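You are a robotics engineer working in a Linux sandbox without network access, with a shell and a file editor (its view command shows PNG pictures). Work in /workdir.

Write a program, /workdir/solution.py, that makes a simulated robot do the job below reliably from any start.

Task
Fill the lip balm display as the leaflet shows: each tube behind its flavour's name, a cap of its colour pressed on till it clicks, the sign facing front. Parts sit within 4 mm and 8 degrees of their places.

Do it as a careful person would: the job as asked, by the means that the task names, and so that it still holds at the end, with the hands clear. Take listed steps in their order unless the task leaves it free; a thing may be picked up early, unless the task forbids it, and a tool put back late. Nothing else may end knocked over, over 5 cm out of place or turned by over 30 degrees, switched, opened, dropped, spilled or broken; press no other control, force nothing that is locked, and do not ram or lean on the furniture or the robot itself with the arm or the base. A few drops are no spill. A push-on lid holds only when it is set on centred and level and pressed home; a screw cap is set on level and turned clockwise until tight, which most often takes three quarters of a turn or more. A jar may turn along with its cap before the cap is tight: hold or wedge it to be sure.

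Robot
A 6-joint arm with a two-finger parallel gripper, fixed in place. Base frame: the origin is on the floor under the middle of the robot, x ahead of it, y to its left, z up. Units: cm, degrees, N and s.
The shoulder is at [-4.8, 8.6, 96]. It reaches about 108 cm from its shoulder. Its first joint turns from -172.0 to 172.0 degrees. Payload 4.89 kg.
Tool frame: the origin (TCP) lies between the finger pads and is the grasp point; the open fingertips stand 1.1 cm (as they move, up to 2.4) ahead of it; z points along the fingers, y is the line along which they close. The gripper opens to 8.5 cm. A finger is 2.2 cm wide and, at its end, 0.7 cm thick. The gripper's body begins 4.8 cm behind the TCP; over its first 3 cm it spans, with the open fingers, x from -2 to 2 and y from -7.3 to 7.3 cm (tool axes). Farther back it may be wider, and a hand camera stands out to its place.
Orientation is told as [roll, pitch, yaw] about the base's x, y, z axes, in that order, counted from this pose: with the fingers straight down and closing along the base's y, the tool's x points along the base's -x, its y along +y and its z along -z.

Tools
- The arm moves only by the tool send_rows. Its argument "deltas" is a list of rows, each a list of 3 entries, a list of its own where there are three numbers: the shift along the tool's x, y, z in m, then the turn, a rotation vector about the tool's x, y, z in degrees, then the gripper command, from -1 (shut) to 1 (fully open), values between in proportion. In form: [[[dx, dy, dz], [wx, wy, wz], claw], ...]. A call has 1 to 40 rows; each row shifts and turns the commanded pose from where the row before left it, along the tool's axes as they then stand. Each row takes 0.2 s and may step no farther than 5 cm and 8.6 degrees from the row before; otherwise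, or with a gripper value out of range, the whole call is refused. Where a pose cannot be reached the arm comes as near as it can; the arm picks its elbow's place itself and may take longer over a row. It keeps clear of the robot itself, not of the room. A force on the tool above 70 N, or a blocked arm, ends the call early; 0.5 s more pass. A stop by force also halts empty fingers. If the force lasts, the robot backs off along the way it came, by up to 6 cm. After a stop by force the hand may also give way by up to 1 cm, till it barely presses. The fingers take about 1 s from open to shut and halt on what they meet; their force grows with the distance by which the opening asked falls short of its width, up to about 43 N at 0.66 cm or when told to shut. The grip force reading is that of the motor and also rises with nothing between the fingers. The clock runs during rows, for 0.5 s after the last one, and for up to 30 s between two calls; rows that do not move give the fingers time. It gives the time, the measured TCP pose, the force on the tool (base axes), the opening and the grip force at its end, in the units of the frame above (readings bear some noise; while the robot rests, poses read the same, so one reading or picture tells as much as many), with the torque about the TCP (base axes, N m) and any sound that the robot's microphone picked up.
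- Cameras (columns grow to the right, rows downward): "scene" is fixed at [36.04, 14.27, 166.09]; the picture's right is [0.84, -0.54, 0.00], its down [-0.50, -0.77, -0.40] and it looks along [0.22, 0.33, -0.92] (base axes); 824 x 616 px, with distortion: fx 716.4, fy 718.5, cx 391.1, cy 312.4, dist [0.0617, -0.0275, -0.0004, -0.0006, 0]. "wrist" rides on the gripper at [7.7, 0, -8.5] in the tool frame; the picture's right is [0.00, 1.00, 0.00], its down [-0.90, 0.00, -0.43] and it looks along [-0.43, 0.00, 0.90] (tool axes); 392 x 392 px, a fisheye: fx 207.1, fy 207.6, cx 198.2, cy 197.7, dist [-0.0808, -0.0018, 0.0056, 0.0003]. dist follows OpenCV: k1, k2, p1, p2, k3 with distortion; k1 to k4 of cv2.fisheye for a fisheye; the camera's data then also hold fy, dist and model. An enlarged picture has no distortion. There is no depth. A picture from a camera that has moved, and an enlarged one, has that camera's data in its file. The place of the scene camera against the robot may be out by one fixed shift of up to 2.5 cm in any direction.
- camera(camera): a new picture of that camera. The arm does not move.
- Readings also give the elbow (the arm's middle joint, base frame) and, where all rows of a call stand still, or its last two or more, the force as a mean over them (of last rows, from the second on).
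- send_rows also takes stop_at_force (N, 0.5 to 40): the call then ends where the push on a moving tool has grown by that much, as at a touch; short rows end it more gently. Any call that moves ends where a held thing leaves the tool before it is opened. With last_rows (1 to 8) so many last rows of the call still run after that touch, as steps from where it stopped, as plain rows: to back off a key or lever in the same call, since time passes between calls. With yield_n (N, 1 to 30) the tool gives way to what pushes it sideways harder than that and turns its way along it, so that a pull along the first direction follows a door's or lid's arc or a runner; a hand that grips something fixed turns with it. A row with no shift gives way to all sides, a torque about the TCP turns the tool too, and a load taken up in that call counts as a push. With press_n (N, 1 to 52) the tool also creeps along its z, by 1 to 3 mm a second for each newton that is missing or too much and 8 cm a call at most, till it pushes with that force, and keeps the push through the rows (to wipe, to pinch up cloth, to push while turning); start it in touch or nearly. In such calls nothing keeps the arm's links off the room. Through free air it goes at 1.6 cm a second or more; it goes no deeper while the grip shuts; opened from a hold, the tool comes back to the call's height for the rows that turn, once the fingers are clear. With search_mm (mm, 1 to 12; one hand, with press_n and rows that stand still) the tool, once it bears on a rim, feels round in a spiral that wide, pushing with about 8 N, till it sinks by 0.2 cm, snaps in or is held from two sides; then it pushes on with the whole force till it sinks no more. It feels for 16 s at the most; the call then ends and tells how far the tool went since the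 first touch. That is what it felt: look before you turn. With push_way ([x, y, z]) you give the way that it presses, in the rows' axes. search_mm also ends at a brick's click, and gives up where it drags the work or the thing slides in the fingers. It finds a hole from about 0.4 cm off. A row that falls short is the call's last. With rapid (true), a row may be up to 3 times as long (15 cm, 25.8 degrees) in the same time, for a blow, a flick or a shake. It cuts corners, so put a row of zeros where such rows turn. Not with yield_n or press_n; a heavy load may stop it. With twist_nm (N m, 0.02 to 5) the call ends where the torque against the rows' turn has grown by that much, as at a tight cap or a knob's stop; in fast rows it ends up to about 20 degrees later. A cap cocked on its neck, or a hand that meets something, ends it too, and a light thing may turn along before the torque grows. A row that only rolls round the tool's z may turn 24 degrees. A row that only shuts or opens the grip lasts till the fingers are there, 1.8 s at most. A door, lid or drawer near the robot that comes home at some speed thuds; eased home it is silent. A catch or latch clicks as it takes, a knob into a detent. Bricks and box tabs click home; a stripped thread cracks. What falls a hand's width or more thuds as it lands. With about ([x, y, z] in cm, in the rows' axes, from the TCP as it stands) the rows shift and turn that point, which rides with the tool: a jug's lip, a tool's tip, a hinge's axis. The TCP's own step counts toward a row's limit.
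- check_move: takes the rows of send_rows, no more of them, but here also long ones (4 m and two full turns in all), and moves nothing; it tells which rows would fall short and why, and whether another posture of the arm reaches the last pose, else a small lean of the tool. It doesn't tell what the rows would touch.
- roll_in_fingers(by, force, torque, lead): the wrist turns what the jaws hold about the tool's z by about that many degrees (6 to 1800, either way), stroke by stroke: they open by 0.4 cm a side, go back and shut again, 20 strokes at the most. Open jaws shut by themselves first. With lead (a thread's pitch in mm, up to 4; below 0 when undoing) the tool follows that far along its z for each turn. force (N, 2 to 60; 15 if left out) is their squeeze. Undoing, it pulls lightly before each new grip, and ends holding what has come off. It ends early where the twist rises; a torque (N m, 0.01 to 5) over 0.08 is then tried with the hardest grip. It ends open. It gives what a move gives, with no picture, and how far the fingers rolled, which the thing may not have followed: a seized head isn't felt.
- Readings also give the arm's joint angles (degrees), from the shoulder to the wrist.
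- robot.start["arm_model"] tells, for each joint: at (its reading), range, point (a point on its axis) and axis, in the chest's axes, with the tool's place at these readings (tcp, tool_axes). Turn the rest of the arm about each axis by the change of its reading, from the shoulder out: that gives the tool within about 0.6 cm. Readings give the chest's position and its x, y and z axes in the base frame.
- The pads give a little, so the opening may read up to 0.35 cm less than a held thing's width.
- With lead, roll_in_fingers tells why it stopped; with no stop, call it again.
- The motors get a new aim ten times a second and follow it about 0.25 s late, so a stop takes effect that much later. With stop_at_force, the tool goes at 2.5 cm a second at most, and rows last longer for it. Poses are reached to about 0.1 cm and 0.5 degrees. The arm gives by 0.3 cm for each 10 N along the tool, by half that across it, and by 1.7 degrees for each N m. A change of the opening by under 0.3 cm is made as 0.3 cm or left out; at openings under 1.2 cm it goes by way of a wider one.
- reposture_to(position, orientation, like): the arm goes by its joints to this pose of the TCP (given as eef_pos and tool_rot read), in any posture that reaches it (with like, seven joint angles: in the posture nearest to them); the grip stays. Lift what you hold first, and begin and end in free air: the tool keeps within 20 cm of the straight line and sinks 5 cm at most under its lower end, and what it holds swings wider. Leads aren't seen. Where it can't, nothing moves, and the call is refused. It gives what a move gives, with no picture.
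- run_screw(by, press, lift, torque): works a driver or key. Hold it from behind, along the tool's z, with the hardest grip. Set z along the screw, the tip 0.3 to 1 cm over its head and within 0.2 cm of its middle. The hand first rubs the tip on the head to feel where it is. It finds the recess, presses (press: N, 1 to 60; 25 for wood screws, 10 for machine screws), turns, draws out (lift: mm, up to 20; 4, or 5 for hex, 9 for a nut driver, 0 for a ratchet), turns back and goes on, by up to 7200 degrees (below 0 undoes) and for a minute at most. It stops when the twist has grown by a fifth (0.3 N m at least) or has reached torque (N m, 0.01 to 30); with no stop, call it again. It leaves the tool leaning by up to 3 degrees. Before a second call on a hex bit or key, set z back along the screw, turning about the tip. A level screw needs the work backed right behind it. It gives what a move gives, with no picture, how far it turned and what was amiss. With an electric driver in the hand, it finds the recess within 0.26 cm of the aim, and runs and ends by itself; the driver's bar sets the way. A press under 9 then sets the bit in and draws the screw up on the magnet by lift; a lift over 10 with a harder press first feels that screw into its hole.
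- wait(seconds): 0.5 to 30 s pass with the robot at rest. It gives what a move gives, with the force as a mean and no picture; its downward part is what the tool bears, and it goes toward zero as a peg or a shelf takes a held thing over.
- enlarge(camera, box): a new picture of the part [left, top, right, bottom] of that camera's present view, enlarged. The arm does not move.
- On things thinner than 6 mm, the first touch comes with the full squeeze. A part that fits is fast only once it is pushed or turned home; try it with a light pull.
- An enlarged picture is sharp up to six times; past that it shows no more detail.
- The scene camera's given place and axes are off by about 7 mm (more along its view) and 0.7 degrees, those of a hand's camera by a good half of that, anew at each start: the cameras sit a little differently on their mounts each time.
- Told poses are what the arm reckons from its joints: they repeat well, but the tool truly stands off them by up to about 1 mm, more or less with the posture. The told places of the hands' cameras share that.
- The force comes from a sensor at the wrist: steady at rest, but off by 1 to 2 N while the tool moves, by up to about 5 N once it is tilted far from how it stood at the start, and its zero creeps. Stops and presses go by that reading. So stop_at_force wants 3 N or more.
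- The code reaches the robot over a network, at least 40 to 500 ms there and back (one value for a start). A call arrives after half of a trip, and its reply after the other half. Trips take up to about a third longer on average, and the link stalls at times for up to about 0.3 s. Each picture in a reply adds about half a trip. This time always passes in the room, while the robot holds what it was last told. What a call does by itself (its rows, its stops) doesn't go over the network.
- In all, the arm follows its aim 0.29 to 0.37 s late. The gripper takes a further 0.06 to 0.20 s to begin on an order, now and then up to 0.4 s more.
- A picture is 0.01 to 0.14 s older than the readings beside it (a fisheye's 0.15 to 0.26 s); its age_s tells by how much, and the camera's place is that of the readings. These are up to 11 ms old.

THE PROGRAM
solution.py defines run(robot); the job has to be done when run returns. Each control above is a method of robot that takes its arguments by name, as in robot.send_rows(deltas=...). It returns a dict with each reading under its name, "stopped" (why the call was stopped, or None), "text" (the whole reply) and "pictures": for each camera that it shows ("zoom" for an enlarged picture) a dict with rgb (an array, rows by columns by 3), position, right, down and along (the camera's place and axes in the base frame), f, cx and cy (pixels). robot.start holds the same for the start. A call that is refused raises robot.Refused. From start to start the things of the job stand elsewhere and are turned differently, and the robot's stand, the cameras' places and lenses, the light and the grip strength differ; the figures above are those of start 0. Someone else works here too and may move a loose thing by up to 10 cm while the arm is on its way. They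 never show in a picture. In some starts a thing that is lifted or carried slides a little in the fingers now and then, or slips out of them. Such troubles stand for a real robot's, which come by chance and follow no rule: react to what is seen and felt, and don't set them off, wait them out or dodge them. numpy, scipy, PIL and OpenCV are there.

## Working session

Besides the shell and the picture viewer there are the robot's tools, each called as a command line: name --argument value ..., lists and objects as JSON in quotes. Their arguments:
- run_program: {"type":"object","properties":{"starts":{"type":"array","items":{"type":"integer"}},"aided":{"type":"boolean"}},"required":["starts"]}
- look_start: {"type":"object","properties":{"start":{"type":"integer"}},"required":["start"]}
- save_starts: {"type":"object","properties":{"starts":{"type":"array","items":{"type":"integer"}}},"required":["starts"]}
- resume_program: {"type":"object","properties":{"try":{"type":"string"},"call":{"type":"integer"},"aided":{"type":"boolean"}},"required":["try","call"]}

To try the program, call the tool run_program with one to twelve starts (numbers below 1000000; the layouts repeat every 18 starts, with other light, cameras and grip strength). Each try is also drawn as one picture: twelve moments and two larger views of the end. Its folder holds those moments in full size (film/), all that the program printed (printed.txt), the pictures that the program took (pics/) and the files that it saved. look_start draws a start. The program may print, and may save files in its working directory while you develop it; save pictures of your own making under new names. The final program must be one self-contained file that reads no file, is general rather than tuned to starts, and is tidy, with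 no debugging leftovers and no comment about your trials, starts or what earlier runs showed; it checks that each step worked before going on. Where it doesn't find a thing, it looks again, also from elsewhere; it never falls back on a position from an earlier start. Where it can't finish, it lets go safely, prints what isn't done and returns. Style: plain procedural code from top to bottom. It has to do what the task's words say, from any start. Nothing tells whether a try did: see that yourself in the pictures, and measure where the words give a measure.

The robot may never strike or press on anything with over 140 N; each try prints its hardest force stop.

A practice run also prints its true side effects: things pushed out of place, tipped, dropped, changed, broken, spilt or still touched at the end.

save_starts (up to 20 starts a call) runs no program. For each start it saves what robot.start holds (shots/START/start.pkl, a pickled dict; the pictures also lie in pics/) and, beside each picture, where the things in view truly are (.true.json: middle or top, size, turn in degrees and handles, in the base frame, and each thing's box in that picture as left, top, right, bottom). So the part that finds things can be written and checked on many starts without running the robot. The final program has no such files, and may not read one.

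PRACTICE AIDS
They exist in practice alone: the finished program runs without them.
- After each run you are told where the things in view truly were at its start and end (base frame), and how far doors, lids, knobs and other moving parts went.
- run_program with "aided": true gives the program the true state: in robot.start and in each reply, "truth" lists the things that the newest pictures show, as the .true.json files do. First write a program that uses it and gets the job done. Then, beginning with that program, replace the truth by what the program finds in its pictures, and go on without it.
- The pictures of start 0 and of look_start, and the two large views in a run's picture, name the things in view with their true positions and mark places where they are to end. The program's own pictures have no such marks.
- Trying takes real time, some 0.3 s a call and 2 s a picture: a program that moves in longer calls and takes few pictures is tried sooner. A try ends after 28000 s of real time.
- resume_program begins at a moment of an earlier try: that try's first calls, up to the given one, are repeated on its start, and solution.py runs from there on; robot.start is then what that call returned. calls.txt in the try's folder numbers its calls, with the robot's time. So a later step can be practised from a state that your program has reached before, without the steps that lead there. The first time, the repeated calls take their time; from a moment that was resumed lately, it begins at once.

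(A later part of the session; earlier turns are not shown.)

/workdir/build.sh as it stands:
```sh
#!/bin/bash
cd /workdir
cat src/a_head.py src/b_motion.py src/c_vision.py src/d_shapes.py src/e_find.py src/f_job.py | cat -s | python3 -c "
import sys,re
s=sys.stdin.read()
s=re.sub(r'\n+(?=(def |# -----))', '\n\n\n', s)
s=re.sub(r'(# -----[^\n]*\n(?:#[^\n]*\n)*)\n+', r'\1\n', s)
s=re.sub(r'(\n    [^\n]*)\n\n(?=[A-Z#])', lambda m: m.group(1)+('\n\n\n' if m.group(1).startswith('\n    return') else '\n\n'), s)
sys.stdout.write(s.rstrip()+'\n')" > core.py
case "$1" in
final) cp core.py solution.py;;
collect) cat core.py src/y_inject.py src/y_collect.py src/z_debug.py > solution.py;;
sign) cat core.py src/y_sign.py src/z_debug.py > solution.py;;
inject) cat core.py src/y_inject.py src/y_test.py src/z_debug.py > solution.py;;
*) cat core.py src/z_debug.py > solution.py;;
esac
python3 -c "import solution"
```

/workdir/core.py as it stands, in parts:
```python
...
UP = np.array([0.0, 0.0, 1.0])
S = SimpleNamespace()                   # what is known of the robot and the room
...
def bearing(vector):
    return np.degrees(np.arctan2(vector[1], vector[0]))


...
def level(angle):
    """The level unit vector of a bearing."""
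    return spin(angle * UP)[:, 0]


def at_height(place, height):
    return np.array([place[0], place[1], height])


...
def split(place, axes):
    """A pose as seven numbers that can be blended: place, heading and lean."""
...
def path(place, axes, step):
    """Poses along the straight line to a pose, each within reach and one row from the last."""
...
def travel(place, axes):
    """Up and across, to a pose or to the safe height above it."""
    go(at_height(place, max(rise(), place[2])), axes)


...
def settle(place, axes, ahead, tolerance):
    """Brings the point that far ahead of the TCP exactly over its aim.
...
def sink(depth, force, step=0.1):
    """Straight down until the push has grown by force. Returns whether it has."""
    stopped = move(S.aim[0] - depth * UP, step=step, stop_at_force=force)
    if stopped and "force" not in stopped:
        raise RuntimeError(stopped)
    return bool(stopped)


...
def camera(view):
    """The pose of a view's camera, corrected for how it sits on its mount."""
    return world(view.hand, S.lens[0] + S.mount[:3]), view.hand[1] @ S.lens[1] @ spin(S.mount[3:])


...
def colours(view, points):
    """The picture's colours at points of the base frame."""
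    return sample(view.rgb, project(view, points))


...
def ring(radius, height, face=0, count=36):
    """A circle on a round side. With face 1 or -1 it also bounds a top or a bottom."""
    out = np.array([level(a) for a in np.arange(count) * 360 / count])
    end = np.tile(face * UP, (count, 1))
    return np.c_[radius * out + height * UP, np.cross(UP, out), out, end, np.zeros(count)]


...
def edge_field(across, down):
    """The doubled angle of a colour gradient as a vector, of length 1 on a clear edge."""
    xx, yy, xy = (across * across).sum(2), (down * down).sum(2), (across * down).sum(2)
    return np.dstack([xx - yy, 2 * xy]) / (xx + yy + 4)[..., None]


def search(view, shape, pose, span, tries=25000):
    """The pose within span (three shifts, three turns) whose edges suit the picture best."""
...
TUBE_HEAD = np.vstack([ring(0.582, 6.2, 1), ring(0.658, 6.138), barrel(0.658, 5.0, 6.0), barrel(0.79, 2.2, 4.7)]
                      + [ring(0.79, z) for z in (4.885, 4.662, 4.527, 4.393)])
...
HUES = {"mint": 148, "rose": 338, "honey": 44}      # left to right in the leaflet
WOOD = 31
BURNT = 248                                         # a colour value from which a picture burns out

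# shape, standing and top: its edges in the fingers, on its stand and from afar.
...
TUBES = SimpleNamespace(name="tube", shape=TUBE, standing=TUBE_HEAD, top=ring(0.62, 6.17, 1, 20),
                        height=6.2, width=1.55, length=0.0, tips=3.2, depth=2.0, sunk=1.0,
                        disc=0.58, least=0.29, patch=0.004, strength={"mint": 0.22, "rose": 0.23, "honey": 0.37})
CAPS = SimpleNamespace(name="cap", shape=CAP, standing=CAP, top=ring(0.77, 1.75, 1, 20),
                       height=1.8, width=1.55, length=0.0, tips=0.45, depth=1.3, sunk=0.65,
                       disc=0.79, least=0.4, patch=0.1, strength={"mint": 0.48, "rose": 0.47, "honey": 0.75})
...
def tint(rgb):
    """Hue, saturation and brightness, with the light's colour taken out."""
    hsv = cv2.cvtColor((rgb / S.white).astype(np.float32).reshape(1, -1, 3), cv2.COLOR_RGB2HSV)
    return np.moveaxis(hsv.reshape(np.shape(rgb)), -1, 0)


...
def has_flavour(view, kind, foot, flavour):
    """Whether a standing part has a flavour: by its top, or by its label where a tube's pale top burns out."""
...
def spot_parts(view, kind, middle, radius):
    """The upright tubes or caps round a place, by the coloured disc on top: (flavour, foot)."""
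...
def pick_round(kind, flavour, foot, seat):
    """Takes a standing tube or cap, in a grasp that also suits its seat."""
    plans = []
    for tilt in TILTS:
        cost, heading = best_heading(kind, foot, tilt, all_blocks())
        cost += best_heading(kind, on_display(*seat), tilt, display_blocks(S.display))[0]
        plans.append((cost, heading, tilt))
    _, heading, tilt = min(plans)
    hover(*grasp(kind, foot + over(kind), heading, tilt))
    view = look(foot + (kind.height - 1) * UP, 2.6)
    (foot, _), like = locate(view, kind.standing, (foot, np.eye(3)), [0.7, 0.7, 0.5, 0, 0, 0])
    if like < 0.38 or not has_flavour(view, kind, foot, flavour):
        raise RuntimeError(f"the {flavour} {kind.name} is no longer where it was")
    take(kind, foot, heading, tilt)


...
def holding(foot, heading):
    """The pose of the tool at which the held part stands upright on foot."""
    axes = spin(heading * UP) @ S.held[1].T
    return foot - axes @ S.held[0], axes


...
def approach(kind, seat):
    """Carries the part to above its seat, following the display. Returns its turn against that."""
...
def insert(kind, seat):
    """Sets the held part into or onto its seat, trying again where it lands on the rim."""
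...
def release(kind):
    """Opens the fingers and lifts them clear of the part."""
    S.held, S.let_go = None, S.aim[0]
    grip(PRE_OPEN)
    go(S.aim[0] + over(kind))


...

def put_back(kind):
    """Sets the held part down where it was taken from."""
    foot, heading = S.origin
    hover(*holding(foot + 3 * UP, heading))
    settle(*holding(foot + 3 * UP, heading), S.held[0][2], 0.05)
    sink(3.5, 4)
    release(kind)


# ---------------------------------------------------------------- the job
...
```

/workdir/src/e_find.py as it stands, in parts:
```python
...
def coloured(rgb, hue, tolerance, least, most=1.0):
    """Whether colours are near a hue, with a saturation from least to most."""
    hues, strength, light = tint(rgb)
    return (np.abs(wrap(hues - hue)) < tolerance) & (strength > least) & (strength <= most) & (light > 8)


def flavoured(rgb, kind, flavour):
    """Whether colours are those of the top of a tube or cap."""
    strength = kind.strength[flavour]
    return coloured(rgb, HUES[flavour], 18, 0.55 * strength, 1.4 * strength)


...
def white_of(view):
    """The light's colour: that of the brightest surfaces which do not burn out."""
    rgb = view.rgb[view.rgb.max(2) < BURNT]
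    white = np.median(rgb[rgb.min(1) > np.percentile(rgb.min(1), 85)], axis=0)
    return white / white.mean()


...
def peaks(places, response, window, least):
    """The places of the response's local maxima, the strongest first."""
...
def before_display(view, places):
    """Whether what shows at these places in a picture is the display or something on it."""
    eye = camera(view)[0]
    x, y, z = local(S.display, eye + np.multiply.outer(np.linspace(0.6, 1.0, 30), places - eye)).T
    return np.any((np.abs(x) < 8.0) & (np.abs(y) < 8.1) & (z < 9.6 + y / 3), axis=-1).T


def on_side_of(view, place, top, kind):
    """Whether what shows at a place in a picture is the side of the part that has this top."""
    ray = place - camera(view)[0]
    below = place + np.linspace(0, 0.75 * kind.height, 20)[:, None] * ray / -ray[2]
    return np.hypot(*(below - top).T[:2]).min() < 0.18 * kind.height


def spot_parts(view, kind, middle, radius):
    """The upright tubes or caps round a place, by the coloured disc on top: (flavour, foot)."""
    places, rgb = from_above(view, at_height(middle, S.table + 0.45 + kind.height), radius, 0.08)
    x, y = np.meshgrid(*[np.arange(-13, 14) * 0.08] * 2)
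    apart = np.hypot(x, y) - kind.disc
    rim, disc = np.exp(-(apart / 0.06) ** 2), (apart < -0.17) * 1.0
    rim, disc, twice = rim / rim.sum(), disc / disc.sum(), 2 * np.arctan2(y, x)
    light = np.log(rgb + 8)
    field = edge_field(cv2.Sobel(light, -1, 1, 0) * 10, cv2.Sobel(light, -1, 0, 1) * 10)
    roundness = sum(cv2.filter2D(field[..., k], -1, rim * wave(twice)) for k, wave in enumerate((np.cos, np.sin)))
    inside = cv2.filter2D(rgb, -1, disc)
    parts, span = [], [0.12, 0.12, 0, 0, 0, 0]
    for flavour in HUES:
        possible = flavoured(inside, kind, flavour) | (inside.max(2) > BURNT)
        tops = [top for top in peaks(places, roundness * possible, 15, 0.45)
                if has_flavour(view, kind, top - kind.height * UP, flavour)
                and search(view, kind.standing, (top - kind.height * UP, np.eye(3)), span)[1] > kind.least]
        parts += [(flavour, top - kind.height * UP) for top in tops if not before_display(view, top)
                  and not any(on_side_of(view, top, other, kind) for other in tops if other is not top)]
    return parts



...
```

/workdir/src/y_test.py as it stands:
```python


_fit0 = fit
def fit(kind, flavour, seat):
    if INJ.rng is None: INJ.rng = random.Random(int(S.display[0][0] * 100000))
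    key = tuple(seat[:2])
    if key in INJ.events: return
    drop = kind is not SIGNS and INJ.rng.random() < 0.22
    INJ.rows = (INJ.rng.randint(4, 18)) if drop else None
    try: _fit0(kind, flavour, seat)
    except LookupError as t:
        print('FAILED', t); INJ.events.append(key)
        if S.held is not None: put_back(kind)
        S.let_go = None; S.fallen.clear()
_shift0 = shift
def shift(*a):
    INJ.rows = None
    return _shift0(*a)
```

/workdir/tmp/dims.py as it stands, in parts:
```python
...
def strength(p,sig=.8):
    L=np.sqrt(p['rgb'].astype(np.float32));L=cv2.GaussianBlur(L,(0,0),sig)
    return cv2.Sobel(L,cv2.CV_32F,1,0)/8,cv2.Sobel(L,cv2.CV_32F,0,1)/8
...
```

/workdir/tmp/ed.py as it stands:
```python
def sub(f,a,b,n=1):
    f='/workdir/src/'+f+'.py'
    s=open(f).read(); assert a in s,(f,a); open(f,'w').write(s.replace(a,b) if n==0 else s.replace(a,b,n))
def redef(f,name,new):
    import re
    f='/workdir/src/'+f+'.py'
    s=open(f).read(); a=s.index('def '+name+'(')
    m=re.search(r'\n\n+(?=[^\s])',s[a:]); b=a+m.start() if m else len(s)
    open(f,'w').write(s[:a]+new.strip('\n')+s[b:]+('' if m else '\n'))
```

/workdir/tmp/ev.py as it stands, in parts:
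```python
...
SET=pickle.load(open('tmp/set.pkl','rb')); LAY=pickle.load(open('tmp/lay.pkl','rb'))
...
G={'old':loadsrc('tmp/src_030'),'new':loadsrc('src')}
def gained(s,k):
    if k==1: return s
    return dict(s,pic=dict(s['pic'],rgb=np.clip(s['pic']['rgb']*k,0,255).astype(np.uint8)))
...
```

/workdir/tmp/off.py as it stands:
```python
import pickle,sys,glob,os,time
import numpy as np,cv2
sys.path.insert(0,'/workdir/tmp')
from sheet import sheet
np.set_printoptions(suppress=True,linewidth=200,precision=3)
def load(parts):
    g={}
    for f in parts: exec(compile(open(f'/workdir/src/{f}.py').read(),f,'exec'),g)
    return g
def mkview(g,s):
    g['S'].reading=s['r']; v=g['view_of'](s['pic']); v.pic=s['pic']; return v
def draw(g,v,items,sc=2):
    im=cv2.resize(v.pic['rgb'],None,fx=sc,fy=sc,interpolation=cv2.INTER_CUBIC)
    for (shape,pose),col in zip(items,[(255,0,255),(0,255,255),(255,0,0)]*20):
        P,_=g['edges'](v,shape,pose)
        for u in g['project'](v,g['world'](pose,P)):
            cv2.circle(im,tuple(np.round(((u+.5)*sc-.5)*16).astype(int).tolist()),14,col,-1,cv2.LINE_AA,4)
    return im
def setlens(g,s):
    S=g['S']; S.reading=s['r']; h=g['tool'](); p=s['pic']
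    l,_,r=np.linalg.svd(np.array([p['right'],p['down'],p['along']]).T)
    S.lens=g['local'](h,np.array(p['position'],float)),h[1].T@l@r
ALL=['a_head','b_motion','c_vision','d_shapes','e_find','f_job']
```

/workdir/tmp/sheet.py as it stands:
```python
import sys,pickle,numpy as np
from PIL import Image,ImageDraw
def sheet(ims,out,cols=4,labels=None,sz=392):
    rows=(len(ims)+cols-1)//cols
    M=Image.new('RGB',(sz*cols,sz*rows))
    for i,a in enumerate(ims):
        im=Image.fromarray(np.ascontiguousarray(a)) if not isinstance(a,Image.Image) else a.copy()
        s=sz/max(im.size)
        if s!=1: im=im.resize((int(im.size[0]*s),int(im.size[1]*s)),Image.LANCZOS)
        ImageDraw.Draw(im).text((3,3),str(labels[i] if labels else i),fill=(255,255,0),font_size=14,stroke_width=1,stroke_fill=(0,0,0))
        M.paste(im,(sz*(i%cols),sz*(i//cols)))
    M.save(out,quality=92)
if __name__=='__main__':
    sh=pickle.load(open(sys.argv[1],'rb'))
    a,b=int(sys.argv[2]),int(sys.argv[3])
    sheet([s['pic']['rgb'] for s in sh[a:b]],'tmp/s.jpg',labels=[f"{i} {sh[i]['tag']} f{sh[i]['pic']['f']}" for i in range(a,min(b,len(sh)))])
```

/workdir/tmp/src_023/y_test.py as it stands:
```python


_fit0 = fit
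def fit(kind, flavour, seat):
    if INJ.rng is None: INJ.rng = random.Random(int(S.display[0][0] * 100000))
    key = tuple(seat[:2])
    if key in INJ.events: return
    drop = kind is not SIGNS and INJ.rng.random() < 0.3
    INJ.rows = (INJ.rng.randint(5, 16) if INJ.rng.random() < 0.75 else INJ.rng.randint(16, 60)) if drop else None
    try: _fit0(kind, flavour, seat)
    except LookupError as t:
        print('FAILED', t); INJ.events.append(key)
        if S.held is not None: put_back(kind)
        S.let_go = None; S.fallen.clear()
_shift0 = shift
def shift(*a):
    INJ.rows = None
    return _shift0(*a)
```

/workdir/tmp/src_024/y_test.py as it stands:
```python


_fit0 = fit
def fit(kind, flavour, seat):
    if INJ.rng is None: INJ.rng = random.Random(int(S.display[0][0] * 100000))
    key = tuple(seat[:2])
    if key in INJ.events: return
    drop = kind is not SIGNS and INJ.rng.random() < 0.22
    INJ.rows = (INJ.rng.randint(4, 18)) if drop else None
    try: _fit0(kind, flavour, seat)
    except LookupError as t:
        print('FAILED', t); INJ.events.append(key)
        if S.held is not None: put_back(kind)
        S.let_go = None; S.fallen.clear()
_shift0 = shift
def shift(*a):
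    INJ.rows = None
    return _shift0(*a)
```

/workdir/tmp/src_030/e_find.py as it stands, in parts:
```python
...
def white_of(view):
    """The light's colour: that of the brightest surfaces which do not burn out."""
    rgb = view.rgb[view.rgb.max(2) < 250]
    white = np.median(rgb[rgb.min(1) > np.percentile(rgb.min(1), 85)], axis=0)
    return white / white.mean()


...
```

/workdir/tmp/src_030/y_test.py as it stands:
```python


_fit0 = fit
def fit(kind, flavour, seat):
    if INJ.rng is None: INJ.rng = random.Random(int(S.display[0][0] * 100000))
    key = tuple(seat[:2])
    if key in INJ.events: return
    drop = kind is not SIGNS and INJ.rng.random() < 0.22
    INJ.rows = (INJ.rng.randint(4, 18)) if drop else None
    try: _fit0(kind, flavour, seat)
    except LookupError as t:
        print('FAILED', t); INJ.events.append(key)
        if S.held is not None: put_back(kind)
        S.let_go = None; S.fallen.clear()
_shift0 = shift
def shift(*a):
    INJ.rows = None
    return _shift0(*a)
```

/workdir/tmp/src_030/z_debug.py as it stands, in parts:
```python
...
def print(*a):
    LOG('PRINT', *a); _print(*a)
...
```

View /workdir/tmp/s.jpg

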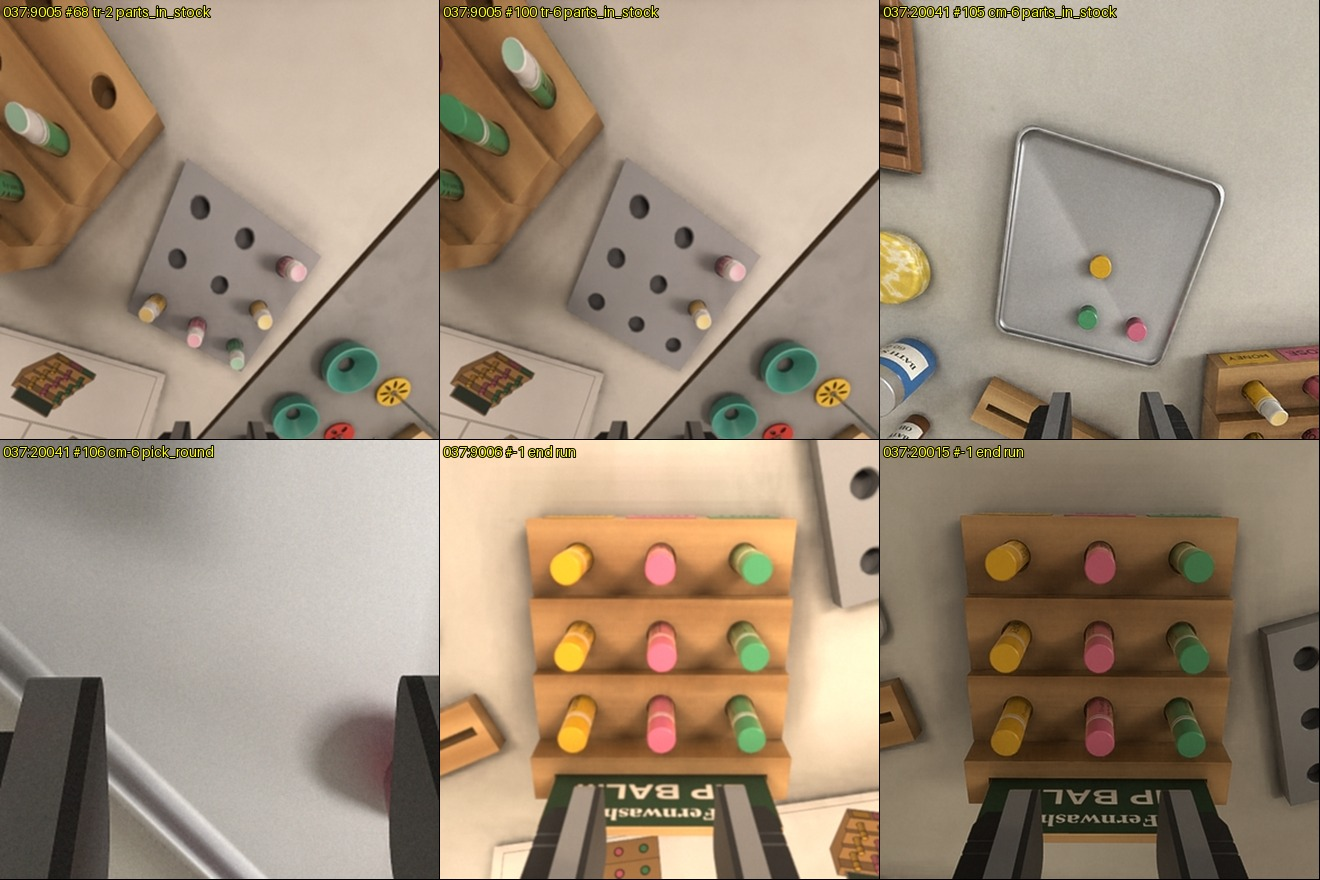

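```bash
cd /workdir && cat > tmp/q4.py <<'EOF'
import sys,pickle
sys.path.insert(0,'/workdir/tmp')
from off import *
g=load(ALL); globals().update({k:v for k,v in g.items() if not k.startswith('__')})
sh=pickle.load(open('runs/037_start9005/shots.pkl','rb')); setlens(g,sh[0])
pk=g['peaks']
def pw(places,resp,w,l):
    r=pk(places,resp,w,0.25); print('  peaks',[(np.round(p[:2],1).tolist(),round(float(resp[np.all(places==p,axis=2)][0]),2)) for p in r]); return pk(places,resp,w,l)
g['peaks']=pw
for i in (68,100):
    s=sh[i]; S.mount=s['mount']; S.white=s['white']; S.display=s['display']; S.table=s['display'][0][2]; S.fitted=[]
    v=mkview(g,s); print(spot_parts(v,TUBES,np.array([66.9,61.4,74]),9))
    for f in ([61.8,65.5,74.5],[62.4,63.9,74.5]):
        f=np.array(f); top=colours(v,f+ring(0.3,6.2)[:,:3]).mean(0); print(f,top,tint(top),has_flavour(v,TUBES,f,'rose'),search(v,TUBE_HEAD,(f,np.eye(3)),[.2,.2,0,0,0,0])[1])
print(S.white)
EOF
python3 tmp/q4.py | cut -c1-300
```

```text
  peaks [([71.0, 66.6], 0.71), ([69.7, 65.0], 0.64)]
  peaks [([71.5, 62.0], 0.81), ([62.4, 63.8], 0.54), ([69.9, 61.3], 0.34)]
  peaks [([66.5, 66.1], 0.92), ([72.1, 57.4], 0.82), ([66.3, 64.2], 0.48), ([70.3, 57.8], 0.33)]
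[('mint', array([71.02 , 66.56 , 74.481])), ('rose', array([71.5  , 62.   , 74.481])), ('rose', array([62.38 , 63.84 , 74.481])), ('honey', array([66.46 , 66.08 , 74.481])), ('honey', array([72.14 , 57.36 , 74.481]))]
[61.8 65.5 74.5] [237.401 188.849 189.983] [310.894   0.128 216.148] False 0.5062746264187135
[62.4 63.9 74.5] [83.121 60.403 58.598] [341.176   0.203  75.68 ] True 0.4277391393658195
  peaks []
  peaks [([62.4, 64.0], 0.59)]
  peaks [([66.5, 66.1], 0.9), ([66.2, 64.3], 0.48)]
[('rose', array([62.38 , 64.   , 74.529])), ('honey', array([66.46 , 66.08 , 74.529]))]
[61.8 65.5 74.5] [238.12  188.786 190.19 ] [311.516   0.131 216.802] False 0.5898000187496367
[62.4 63.9 74.5] [83.57  61.199 59.467] [340.005   0.197  76.088] True 0.44196796905742974
[1.098 1.002 0.9  ]
```

```bash
cd /workdir && cat > tmp/e1.py <<'EOF'
import sys; sys.path.insert(0,'/workdir/tmp')
from ed import *
redef('e_find','has_flavour','''
def flavour_of(view, kind, foot):
    """A standing part's flavour or None: by its top, else by the label where a tube's pale top burns out."""
    top, toward = colours(view, foot + ring(0.3, kind.height)[:, :3]).mean(0), bearing(camera(view)[0] - foot)
    side = [foot + 0.79 * level(toward + turn) + z * UP for turn in (-30, 0, 30) for z in np.arange(1.6, 3.3, 0.2)]
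    label = colours(view, np.array(side)).mean(0)
    names = [name for name in HUES if flavoured(top, kind, name)]
    if not names and kind is TUBES and top.min() > max(150, label.min()):
        names = [name for name in HUES if coloured(label, HUES[name], 20, 0.4 * kind.strength[name])]
    return names[0] if names else None
''')
sub('e_find','view.rgb.max(2) < BURNT]','view.rgb.max(2) < 250]')
s=open('/workdir/src/e_find.py').read()
a=s.index('    rim, disc = np.exp('); b=s.index('    return parts\n')
s=s[:a]+'''    rim, twice = np.exp(-((np.hypot(x, y) - kind.disc) / 0.06) ** 2), 2 * np.arctan2(y, x)
    light = np.log(rgb + 8)
    field = edge_field(cv2.Sobel(light, -1, 1, 0) * 10, cv2.Sobel(light, -1, 0, 1) * 10)
    roundness = sum(cv2.filter2D(field[..., k], -1, rim * wave(twice)) for k, wave in enumerate((np.cos, np.sin)))
    parts = []
    for top in peaks(places, roundness / rim.sum(), 15, 0.45):
        foot = top - kind.height * UP
        name = flavour_of(view, kind, foot)
        if name and search(view, kind.standing, (foot, np.eye(3)), [0.12, 0.12, 0, 0, 0, 0])[1] > kind.least:
            parts.append((name, foot, top))
    return [(name, foot) for name, foot, top in parts if not before_display(view, top)
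            and not any(on_side_of(view, top, other, kind) for _, _, other in parts if other is not top)]
'''+s[b+len('    return parts\n'):]
s=s.replace("    apart = np.hypot(x, y) - kind.disc\n","")
open('/workdir/src/e_find.py','w').write(s)
sub('d_shapes','BURNT = 248                                         # a colour value from which a picture burns out\n','')
sub('f_job','not has_flavour(view, kind, foot, flavour)','flavour_of(view, kind, foot) != flavour')
EOF
cp src/e_find.py tmp/e_find_037.py; python3 tmp/e1.py; sed -n '/^def spot_parts/,/^def spot_patches/p' src/e_find.py
sed -i 's/np.clip(s\[.pic.\]\[.rgb.\]\*k,0,255).astype/(0.85*np.clip(s["pic"]["rgb"]*k,0,255)).astype/' tmp/ev.py; grep -n "0.85" tmp/ev.py; time OMP_NUM_THREADS=1 python3 tmp/ev.py 2 0 280 350
```

```text
def spot_parts(view, kind, middle, radius):
    """The upright tubes or caps round a place, by the coloured disc on top: (flavour, foot)."""
    places, rgb = from_above(view, at_height(middle, S.table + 0.45 + kind.height), radius, 0.08)
    x, y = np.meshgrid(*[np.arange(-13, 14) * 0.08] * 2)
    rim, twice = np.exp(-((np.hypot(x, y) - kind.disc) / 0.06) ** 2), 2 * np.arctan2(y, x)
    light = np.log(rgb + 8)
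    field = edge_field(cv2.Sobel(light, -1, 1, 0) * 10, cv2.Sobel(light, -1, 0, 1) * 10)
    roundness = sum(cv2.filter2D(field[..., k], -1, rim * wave(twice)) for k, wave in enumerate((np.cos, np.sin)))
    parts = []
    for top in peaks(places, roundness / rim.sum(), 15, 0.45):
        foot = top - kind.height * UP
        name = flavour_of(view, kind, foot)
        if name and search(view, kind.standing, (foot, np.eye(3)), [0.12, 0.12, 0, 0, 0, 0])[1] > kind.least:
            parts.append((name, foot, top))
    return [(name, foot) for name, foot, top in parts if not before_display(view, top)
            and not any(on_side_of(view, top, other, kind) for _, _, other in parts if other is not top)]



def spot_patches(views, kind, flavour, middle, reach, cell):
13:    return dict(s,pic=dict(s['pic'],rgb=(0.85*np.clip(s["pic"]["rgb"]*k,0,255)).astype(np.uint8)))
0.0 old survey visible 649 right 711 wrong 0 false 64
0.0 old parts_in_stock visible 348 right 352 wrong 0 false 1
0.0 new survey visible 649 right 736 wrong 0 false 25
0.0 new parts_in_stock visible 348 right 352 wrong 0 false 1
   worst new: [(9006, 29, (6, 4, 0, 1)), (508, 25, (7, 5, 0, 1)), (9006, 26, (6, 5, 0, 0)), (508, 20, (6, 5, 0, 1)), (304, 20, (3, 2, 0, 0)), (304, 21, (3, 2, 0, 0))]
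280.0 old survey visible 649 right 361 wrong 0 false 77
280.0 old parts_in_stock visible 348 right 178 wrong 0 false 21
280.0 new survey visible 649 right 634 wrong 0 false 28
280.0 new parts_in_stock visible 348 right 295 wrong 0 false 1
   worst new: [(514, 23, (9, 6, 0, 0)), (314, 23, (9, 6, 0, 0)), (308, 24, (9, 6, 0, 0)), (302, 24, (9, 6, 0, 0)), (206, 24, (9, 6, 0, 0)), (9006, 29, (6, 4, 0, 1))]
350.0 old survey visible 649 right 17 wrong 0 false 124
350.0 old parts_in_stock visible 348 right 4 wrong 0 false 27
350.0 new survey visible 649 right 602 wrong 0 false 40
350.0 new parts_in_stock visible 348 right 262 wrong 0 false 9
   worst new: [(9006, 24, (9, 2, 0, 0)), (9006, 29, (6, 0, 0, 2)), (27, 27, (9, 4, 0, 1)), (508, 25, (7, 2, 0, 1)), (323, 23, (9, 4, 0, 0)), (304, 24, (9, 4, 0, 1))]
real	2m31.228s
user	4m21.699s
sys	0m17.543s
```

```bash
cd /workdir && cat > tmp/e1.py <<'EOF'
import sys; sys.path.insert(0,'/workdir/tmp')
from ed import *
sub('e_find','top.min() > max(150, label.min())','top.mean() > max(150, label.mean())')
redef('e_find','on_side_of','''
def on_side_of(view, foot, other, kind):
    """Whether what looks like the top of a part on foot is the side of the part on the other foot."""
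    ray = foot + kind.height * UP - camera(view)[0]
    below = foot + np.linspace(0, 0.75 * kind.height, 20)[:, None] * ray / -ray[2]
    return other is not foot and np.hypot(*(below - other).T[:2]).min() < 0.18 * kind.height
''')
s=open('/workdir/src/e_find.py').read()
a=s.index('    for top in peaks(places, roundness / rim'); b=s.index('\n\n\ndef spot_patches')
s=s[:a]+'''    for foot in peaks(places - kind.height * UP, roundness / rim.sum(), 15, 0.45):
        name = flavour_of(view, kind, foot)
        if name and search(view, kind.standing, (foot, np.eye(3)), [0.12, 0.12, 0, 0, 0, 0])[1] > kind.least:
            parts.append((name, foot))
    return [(name, foot) for name, foot in parts if not before_display(view, foot + kind.height * UP)
            and not any(same == name and on_side_of(view, foot, other, kind) for same, other in parts)]'''+s[b:]
open('/workdir/src/e_find.py','w').write(s)
EOF
python3 tmp/e1.py
cat > tmp/ev3.py <<'EOF'
import sys,pickle,collections
sys.path.insert(0,'/workdir/tmp')
from ev import *
def job3(r):
    out=[]
    for i,s in r['keep']:
        fn=s['tag'].split()[-1]; got={}
        for name,g in G.items():
            S=g['S']; setlens(g,r['first'])
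            S.mount=s['mount']; S.display=s['display']; S.table=s['display'][0][2]; S.white=s['white']; S.fitted=[]
            kind=g['TUBES' if s['tag'][0]=='t' else 'CAPS']
            if fn=='pick_round':
                if name=='new' and s['fits'] and s['fits'][0][2]>0.38:
                    want={'m':'mint','r':'rose'}[s['tag'][1]]
                    for k in (1,1.5,2.2):
                        f=g['flavour_of'](mkview(g,gained(s,k)),kind,s['fits'][0][1][0]); out.append(('pick',kind.name,k,'ok' if f==want else str(f),r['n']))
                continue
            if not s['tag'].startswith('cm3'): continue
            v=mkview(g,s); eye,ax=g['camera'](v)
            mid=eye+ax[:,2]*(S.table+(4 if fn=='survey' else 2.2)-eye[2])/ax[2,2]
            got[name]=g['spot_parts'](v,kind,mid,20 if fn=='survey' else 13)
        if got:
            for a,b in (('old','new'),('new','old')):
                for f,p in got[a]:
                    both=any(f==f2 and np.linalg.norm(p-p2)<0.4 for f2,p2 in got[b])
                    if not both or a=='old': out.append(('caps',fn,1,'both' if both else 'only '+a,(r['n'],i)))
    return out
if __name__=='__main__':
    with Pool(2) as p: R=sum(p.map(job3,SET),[])
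    C=collections.defaultdict(list)
    for x in R: C[x[:4]].append(x[4])
    for k in sorted(C): print(k,len(C[k]),C[k][:8] if k[3] not in('ok','both') else '')
EOF
OMP_NUM_THREADS=1 python3 tmp/ev3.py; OMP_NUM_THREADS=1 python3 tmp/ev.py 2 0 280 | grep -v " old "
```

```text
('caps', 'parts_in_stock', 1, 'both') 739 
('caps', 'survey', 1, 'both') 1551 
('caps', 'survey', 1, 'only new') 1 [(124, 44)]
('caps', 'survey', 1, 'only old') 3 [(374, 45), (210, 42), (117, 46)]
('pick', 'cap', 1, 'ok') 165 
('pick', 'cap', 1.5, 'ok') 165 
('pick', 'cap', 2.2, 'None') 12 [391, 311, 300, 19, 19, 206, 203, 5007]
('pick', 'cap', 2.2, 'ok') 153 
('pick', 'tube', 1, 'ok') 165 
('pick', 'tube', 1.5, 'ok') 165 
('pick', 'tube', 2.2, 'ok') 165 
0.0 new survey visible 649 right 741 wrong 0 false 28
0.0 new parts_in_stock visible 348 right 352 wrong 0 false 1
   worst new: [(9006, 29, (6, 4, 0, 1)), (508, 25, (7, 5, 0, 1)), (9006, 26, (6, 5, 0, 0)), (304, 20, (3, 2, 0, 0)), (304, 21, (3, 2, 0, 0)), (202, 24, (7, 6, 0, 0))]
280.0 new survey visible 649 right 722 wrong 0 false 31
280.0 new parts_in_stock visible 348 right 343 wrong 0 false 1
   worst new: [(9006, 29, (6, 4, 0, 1)), (508, 25, (7, 5, 0, 1)), (9006, 24, (9, 8, 0, 0)), (9006, 26, (6, 5, 0, 0)), (29, 25, (9, 8, 0, 0)), (27, 27, (9, 8, 0, 0))]
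```

```bash
cd /workdir && cat > src/y_gain.py <<'EOF'


# ======== practice only: exposure beyond what was seen
_view0 = view_of
GAIN = []
def view_of(picture):
    if not GAIN: GAIN.append(1.2 if np.percentile(picture["rgb"][20:200, 60:330].mean(2), 90) > 160 else 0.65)
    picture["rgb"] = np.clip(picture["rgb"] * GAIN[0], 0, 255).astype(np.uint8)
    return _view0(picture)
EOF
sed -i 's/^sign) .*/&\ngain) cat core.py src\/y_gain.py src\/z_debug.py > solution.py;;/' build.sh && ./build.sh gain && awk 'length>118' core.py; mkdir -p tmp/src_038 && cp src/*.py tmp/src_038/
```

```text
(no output)
```

run_program --starts '[9006,109,20029,20020]' --aided true

```text
start 9006: the program ran to its end; ended at 780 s after 460 calls; force stops 0; side effects: none; picture: runs/038_start9006/film.png
truly, at the start (base frame, cm): lip balm display middle [64.3, 40.9, 78.2], turned -110.0 degrees; mint lip balm middle [59.3, 60.3, 77.6], turned -93.0 degrees; mint lip balm middle [54.5, 56.0, 77.6], turned -43.0 degrees; mint lip balm middle [64.1, 64.7, 77.6], turned 7.0 degrees; rose lip balm middle [55.0, 65.2, 77.6], turned -93.0 degrees; rose lip balm middle [59.1, 55.8, 77.6], turned -43.0 degrees; rose lip balm middle [63.9, 60.1, 77.6], turned 7.0 degrees; honey lip balm middle [54.7, 60.6, 77.6], turned -93.0 degrees; honey lip balm middle [59.6, 64.9, 77.6], turned -43.0 degrees; honey lip balm middle [63.7, 55.5, 77.6], turned 7.0 degrees; display sign middle [66.1, 19.1, 78.0], turned -86.0 degrees; green cap middle [45.7, 16.6, 75.3], turned -102.0 degrees; green cap middle [51.4, 23.8, 75.3], turned -102.0 degrees; green cap middle [54.6, 18.9, 75.3], turned -102.0 degrees; pink cap middle [46.5, 20.6, 75.3], turned -102.0 degrees; pink cap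 middle [55.5, 23.0, 75.3], turned -102.0 degrees
truly, at the end (base frame, cm): lip balm display middle [64.3, 40.9, 78.2], turned -110.0 degrees; mint lip balm middle [59.3, 60.3, 77.6], turned -93.0 degrees; mint lip balm middle [64.6, 46.1, 79.7], turned -103.0 degrees; mint lip balm middle [68.7, 44.6, 80.9], turned -54.0 degrees; rose lip balm middle [62.9, 41.5, 79.7], turned -156.0 degrees; rose lip balm middle [67.1, 39.9, 80.9], turned -102.0 degrees; rose lip balm middle [63.9, 60.1, 77.6], turned 7.0 degrees; honey lip balm middle [65.4, 35.3, 80.9], turned -154.0 degrees; honey lip balm middle [59.6, 64.9, 77.6], turned -43.0 degrees; honey lip balm middle [61.2, 36.7, 79.7], turned -53.0 degrees; display sign middle [70.5, 38.7, 84.4], turned -110.0 degrees; green cap middle [68.7, 44.6, 83.6], turned -166.0 degrees; green cap middle [64.6, 46.1, 82.4], turned -87.0 degrees; green cap middle [54.6, 18.9, 75.3], turned -102.0 degrees; pink cap middle [67.1, 39.9, 83.6], turned -131.0 degrees; pink cap middle [55.5, 23.0, 75.3], turned -102.0 degrees
Stopped: no honey cap was found. Not done: honey cap at [ 5.  -1.5], mint tube at [-5.  -5.9], rose tube at [ 0.  -5.9], honey tube at [ 5.  -5.9], mint cap at [-5.  -5.9], rose cap at [ 0.  -5.9], honey cap at [ 5.  -5.9]
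real 402 cpu 35

start 109: the program ran to its end; ended at 1038 s after 591 calls; force stops 0; side effects: none; picture: runs/038_start109/film.png
truly, at the start (base frame, cm): lip balm display middle [66.5, 33.8, 78.2], turned -89.0 degrees; mint lip balm middle [65.6, 53.0, 77.6], turned -89.0 degrees; mint lip balm middle [61.0, 48.4, 77.6], turned -39.0 degrees; mint lip balm middle [70.1, 57.7, 77.6], turned 11.0 degrees; rose lip balm middle [60.9, 57.6, 77.6], turned -89.0 degrees; rose lip balm middle [65.6, 48.4, 77.6], turned -39.0 degrees; rose lip balm middle [70.2, 53.1, 77.6], turned 11.0 degrees; honey lip balm middle [61.0, 53.0, 77.6], turned -89.0 degrees; honey lip balm middle [65.5, 57.6, 77.6], turned -39.0 degrees; honey lip balm middle [70.2, 48.5, 77.6], turned 11.0 degrees; display sign middle [68.1, 12.8, 78.0], turned -109.0 degrees; green cap middle [43.5, 14.9, 75.3], turned -90.0 degrees; green cap middle [47.7, 23.1, 75.3], turned -90.0 degrees; green cap middle [51.8, 19.0, 75.3], turned -90.0 degrees; pink cap middle [43.5, 19.0, 75.3], turned -90.0 degrees; pink cap middle [51.8, 23.1, 75.3], turned -90.0 degrees
truly, at the end (base frame, cm): lip balm display middle [66.5, 33.8, 78.2], turned -89.0 degrees; mint lip balm middle [64.9, 38.7, 79.7], turned -136.0 degrees; mint lip balm middle [69.4, 38.9, 80.9], turned -84.0 degrees; mint lip balm middle [60.5, 38.7, 78.5], turned -35.0 degrees; rose lip balm middle [65.0, 33.7, 79.7], turned -136.0 degrees; rose lip balm middle [69.5, 33.8, 80.9], turned -84.0 degrees; rose lip balm middle [60.7, 33.7, 78.5], turned -20.0 degrees; honey lip balm middle [65.2, 28.7, 79.7], turned -120.0 degrees; honey lip balm middle [60.8, 28.6, 78.5], turned -73.0 degrees; honey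 lip balm middle [69.5, 28.8, 80.9], turned 14.0 degrees; display sign middle [73.2, 33.9, 84.4], turned -89.0 degrees; green cap middle [69.4, 38.9, 83.6], turned -135.0 degrees; green cap middle [64.9, 38.7, 82.4], turned -121.0 degrees; green cap middle [60.5, 38.7, 81.2], turned -121.0 degrees; pink cap middle [69.5, 33.8, 83.6], turned -137.0 degrees; pink cap middle [60.7, 33.7, 81.2], turned -93.0 degrees
real 524 cpu 46

start 20029: the program ran to its end; ended at 1138 s after 607 calls; force stops 0; side effects: none; picture: runs/038_start20029/film.png
truly, at the start (base frame, cm): lip balm display middle [73.2, 43.0, 78.2], turned -87.0 degrees; mint lip balm middle [54.1, 61.4, 77.6], turned -94.0 degrees; mint lip balm middle [49.2, 57.1, 77.6], turned -44.0 degrees; mint lip balm middle [59.1, 65.6, 77.6], turned 6.0 degrees; rose lip balm middle [49.9, 66.3, 77.6], turned -94.0 degrees; rose lip balm middle [53.8, 56.8, 77.6], turned -44.0 degrees; rose lip balm middle [58.7, 61.1, 77.6], turned 6.0 degrees; honey lip balm middle [49.6, 61.7, 77.6], turned -94.0 degrees; honey lip balm middle [54.5, 66.0, 77.6], turned -44.0 degrees; honey lip balm middle [58.4, 56.5, 77.6], turned 6.0 degrees; display sign middle [72.2, 23.3, 78.0], turned -64.0 degrees; green cap middle [50.7, 16.6, 75.3], turned -88.0 degrees; green cap middle [54.5, 25.0, 75.3], turned -88.0 degrees; green cap middle [58.8, 21.0, 75.3], turned -88.0 degrees; pink cap middle [50.5, 20.7, 75.3], turned -88.0 degrees; pink cap middle [58.6, 25.2, 75.3], turned -88.0 degrees
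truly, at the end (base frame, cm): lip balm display middle [73.2, 43.0, 78.2], turned -87.0 degrees; mint lip balm middle [71.5, 48.0, 79.7], turned -139.0 degrees; mint lip balm middle [75.9, 48.2, 80.9], turned -89.0 degrees; mint lip balm middle [67.1, 47.7, 78.5], turned -39.0 degrees; rose lip balm middle [71.8, 43.0, 79.7], turned -139.0 degrees; rose lip balm middle [76.2, 43.2, 80.9], turned -74.0 degrees; rose lip balm middle [67.3, 42.8, 78.5], turned -26.0 degrees; honey lip balm middle [76.4, 38.2, 80.9], turned -140.0 degrees; honey lip balm middle [67.6, 37.7, 78.5], turned -90.0 degrees; honey lip balm middle [72.0, 37.9, 79.7], turned -39.0 degrees; display sign middle [79.8, 43.4, 84.4], turned -87.0 degrees; green cap middle [75.9, 48.2, 83.6], turned -133.0 degrees; green cap middle [71.5, 48.0, 82.4], turned -103.0 degrees; green cap middle [67.1, 47.7, 81.2], turned -103.0 degrees; pink cap middle [76.2, 43.2, 83.6], turned -133.0 degrees; pink cap middle [67.3, 42.8, 81.2], turned -91.0 degrees
real 551 cpu 50

start 20020: the program ran to its end; ended at 1268 s after 615 calls; force stops 0; side effects: none; picture: runs/038_start20020/film.png
truly, at the start (base frame, cm): lip balm display middle [76.1, 49.5, 78.2], turned -83.0 degrees; mint lip balm middle [67.3, 67.5, 77.6], turned -92.0 degrees; mint lip balm middle [62.6, 63.1, 77.6], turned -42.0 degrees; mint lip balm middle [72.0, 72.0, 77.6], turned 8.0 degrees; rose lip balm middle [62.8, 72.3, 77.6], turned -92.0 degrees; rose lip balm middle [67.2, 62.9, 77.6], turned -42.0 degrees; rose lip balm middle [71.9, 67.4, 77.6], turned 8.0 degrees; honey lip balm middle [62.7, 67.7, 77.6], turned -92.0 degrees; honey lip balm middle [67.4, 72.1, 77.6], turned -42.0 degrees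; honey lip balm middle [71.8, 62.8, 77.6], turned 8.0 degrees; display sign middle [77.8, 30.4, 78.0], turned -105.0 degrees; green cap middle [54.6, 24.9, 75.3], turned -82.0 degrees; green cap middle [57.5, 33.7, 75.3], turned -82.0 degrees; green cap middle [62.2, 30.1, 75.3], turned -82.0 degrees; pink cap middle [54.0, 29.0, 75.3], turned -82.0 degrees; pink cap middle [61.6, 34.2, 75.3], turned -82.0 degrees
truly, at the end (base frame, cm): lip balm display middle [76.1, 49.5, 78.2], turned -83.0 degrees; mint lip balm middle [74.1, 54.3, 79.7], turned -122.0 degrees; mint lip balm middle [78.4, 54.9, 80.9], turned -72.0 degrees; mint lip balm middle [69.7, 53.8, 78.5], turned -67.0 degrees; rose lip balm middle [74.7, 49.3, 79.7], turned -136.0 degrees; rose lip balm middle [79.0, 49.9, 80.9], turned -87.0 degrees; rose lip balm middle [70.2, 48.9, 78.5], turned -24.0 degrees; honey lip balm middle [79.6, 44.9, 80.9], turned -124.0 degrees; honey lip balm middle [70.8, 43.9, 78.5], turned -73.0 degrees; honey lip balm middle [75.2, 44.4, 79.7], turned -21.0 degrees; display sign middle [82.6, 50.2, 84.4], turned -83.0 degrees; green cap middle [78.4, 54.9, 83.6], turned -127.0 degrees; green cap middle [74.1, 54.3, 82.4], turned -97.0 degrees; green cap middle [69.7, 53.8, 81.2], turned -97.0 degrees; pink cap middle [79.0, 49.9, 83.6], turned -127.0 degrees; pink cap middle [70.2, 48.9, 81.2], turned -87.0 degrees
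real 589 cpu 47
```

```bash
cd /workdir && cat > tmp/q4.py <<'EOF'
import sys,pickle
sys.path.insert(0,'/workdir/tmp')
from off import *
g=load(ALL); globals().update({k:v for k,v in g.items() if not k.startswith('__')})
sh=pickle.load(open('runs/038_start9006/shots.pkl','rb')); setlens(g,sh[0])
ids=[i for i,s in enumerate(sh) if s['tag'].startswith('c') and s['tag'].endswith('parts_in_stock')]
print(ids,[sh[i]['tag'][:4] for i in ids])
fo=g['flavour_of']
def fw(v,k,f):
    r=fo(v,k,f); top=colours(v,f+ring(0.3,k.height)[:,:3]).mean(0); print('  ',np.round(f[:2],1),np.round(top),np.round(tint(top),2),r); return r
g['flavour_of']=fw
for i in (ids[0],ids[5]):
    s=sh[i]; S.mount=s['mount']; S.white=s['white']; S.display=s['display']; S.table=s['display'][0][2]; S.fitted=[]
    v=mkview(g,s); print(i); spot_parts(v,CAPS,np.array([50.5,20,74]),7)
print(S.white)
EOF
python3 tmp/q4.py | cut -c1-200 | head -30
```

```text
[48, 53, 58, 59, 92, 97, 102, 103, 104] ['cm3 ', 'cr3 ', 'ch3 ', 'ch3 ', 'cm-2', 'cr-2', 'ch-2', 'ch-2', 'ch-2']
48
   [50.5 19.7] [255. 252.  63.] [ 65.6    0.71 248.45] None
   [49.7 15.8] [255. 254.  63.] [ 66.25   0.72 250.55] None
   [47.3 24.4] [255. 255.  88.] [ 67.6    0.6  251.06] None
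   [45.7 16.6] [142. 226. 142.] [139.71   0.42 223.2 ] mint
   [51.3 23.6] [142. 227. 142.] [140.06   0.42 223.73] mint
   [54.4 18.8] [137. 225. 139.] [139.86   0.44 222.16] mint
   [46.6 20.5] [255. 165. 178.] [327.06   0.3  231.87] rose
   [55.4 23. ] [255. 171. 186.] [320.39   0.27 231.87] rose
   [53.7 14.8] [255. 167. 182.] [323.54   0.29 231.87] rose
97
   [50.5 19.6] [255. 240.  60.] [ 61.75   0.71 236.81] honey
   [47.3 24.4] [255. 247.  83.] [ 64.66   0.61 243.51] None
   [54.4 18.8] [130. 215. 132.] [139.82   0.44 212.08] mint
   [55.4 23. ] [255. 163. 177.] [327.36   0.31 231.87] rose
   [53.7 14.8] [255. 159. 175.] [327.63   0.32 231.87] rose
[1.1   1.014 0.886]
```

```bash
cd /workdir && grep -n "flavoured(" src/[a-f]*.py | cut -c1-140; cat > tmp/e1.py <<'EOF'
import sys; sys.path.insert(0,'/workdir/tmp')
from ed import *
redef('e_find','flavoured','''
def flavoured(rgb, kind, flavour):
    """Whether a colour is that of the top of a tube or cap. Glare bleaches a cap and shifts its hue."""
    tolerance, least = (32, 0.4) if kind is CAPS and rgb.max() > 230 else (18, 0.55)
    return coloured(rgb, HUES[flavour], tolerance, least * kind.strength[flavour], 1.4 * kind.strength[flavour])
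''')
redef('e_find','flavour_of','''
def flavour_of(view, kind, foot):
    """A standing part's flavour or None, by its top. Under a top that may be burnt out, a tube's label counts."""
    top, toward = colours(view, foot + ring(0.3, kind.height)[:, :3]).mean(0), bearing(camera(view)[0] - foot)
    side = [foot + 0.79 * level(toward + turn) + z * UP for turn in (-30, 0, 30) for z in np.arange(1.6, 3.3, 0.2)]
    label, names = colours(view, np.array(side)).mean(0), []
    if kind is TUBES and top.mean() > max(150, label.mean()):
        names = [name for name in HUES if coloured(label, HUES[name], 20, 0.4 * kind.strength[name])]
    names += [name for name in HUES if flavoured(top, kind, name)]
    return names[0] if names else None
''')
EOF
python3 tmp/e1.py; OMP_NUM_THREADS=1 python3 tmp/ev3.py; OMP_NUM_THREADS=1 python3 tmp/ev.py 1 0 | grep -v " old xx"; OMP_NUM_THREADS=1 python3 tmp/ev.py 3 280 350 | grep " new "; python3 -c "
import pickle,numpy as np
W=np.array([r['keep'][0][1]['white'] for r in pickle.load(open('tmp/set.pkl','rb'))]); print(np.percentile(W[:,0]/W[:,2],[0,5,50,95,100]),np.percentile(W[:,1],[0,100]))"
```

```text
src/e_find.py:16:def flavoured(rgb, kind, flavour):
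src/e_find.py:33:    names = [name for name in HUES if flavoured(top, kind, name)]
('caps', 'parts_in_stock', 1, 'both') 739 
('caps', 'survey', 1, 'both') 1551 
('caps', 'survey', 1, 'only new') 11 [(515, 41), (391, 42), (300, 44), (19, 53), (209, 39), (207, 41), (207, 42), (5007, 43)]
('caps', 'survey', 1, 'only old') 3 [(374, 45), (210, 42), (117, 46)]
('pick', 'cap', 1, 'ok') 165 
('pick', 'cap', 1.5, 'ok') 165 
('pick', 'cap', 2.2, 'None') 12 [391, 311, 300, 19, 19, 206, 203, 5007]
('pick', 'cap', 2.2, 'ok') 153 
('pick', 'tube', 1, 'ok') 165 
('pick', 'tube', 1.5, 'ok') 165 
('pick', 'tube', 2.2, 'ok') 165 
0.0 old survey visible 1296 right 1441 wrong 0 false 103
0.0 old parts_in_stock visible 723 right 727 wrong 0 false 2
0.0 new survey visible 1296 right 1471 wrong 0 false 45
0.0 new parts_in_stock visible 723 right 727 wrong 0 false 1
   worst new: [(9006, 29, (6, 4, 0, 1)), (508, 25, (7, 5, 0, 1)), (309, 21, (6, 4, 0, 0)), (201, 21, (6, 4, 0, 0)), (9006, 26, (6, 5, 0, 0)), (309, 20, (6, 5, 0, 0))]
280.0 new survey visible 434 right 475 wrong 0 false 22
280.0 new parts_in_stock visible 236 right 232 wrong 0 false 1
350.0 new survey visible 434 right 415 wrong 0 false 32
350.0 new parts_in_stock visible 236 right 195 wrong 0 false 3
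[1.03329849 1.07338039 1.16272855 1.24425804 1.32974732] [0.99642605 1.02987683]
```

```bash
cd /workdir && cat > tmp/e1.py <<'EOF'
import sys; sys.path.insert(0,'/workdir/tmp')
from ed import *
redef('f_job','put_back','''
def put_back(kind):
    """Sets the held part down where it was taken from."""
    place, axes = holding(*S.origin)
    travel(place, axes)
    settle(at_height(place, S.aim[0][2]), axes, S.held[0][2], 0.05)
    sink(S.aim[0][2] - place[2] + 0.5, 4)
    release(kind)
''')
EOF
python3 tmp/e1.py
cat > src/y_sign.py <<'EOF'


# ======== practice only: give up while holding
_steps0 = leaflet_steps
def leaflet_steps(flavours):
    k = int(abs(S.display[0][1]) > 36) if hasattr(S, 'display') else 0
    return _steps0(flavours)[k:k + 1]
def insert(kind, seat):
    approach(kind, seat)
    raise LookupError("test")
EOF
./build.sh sign
```

```text
(no output)
```

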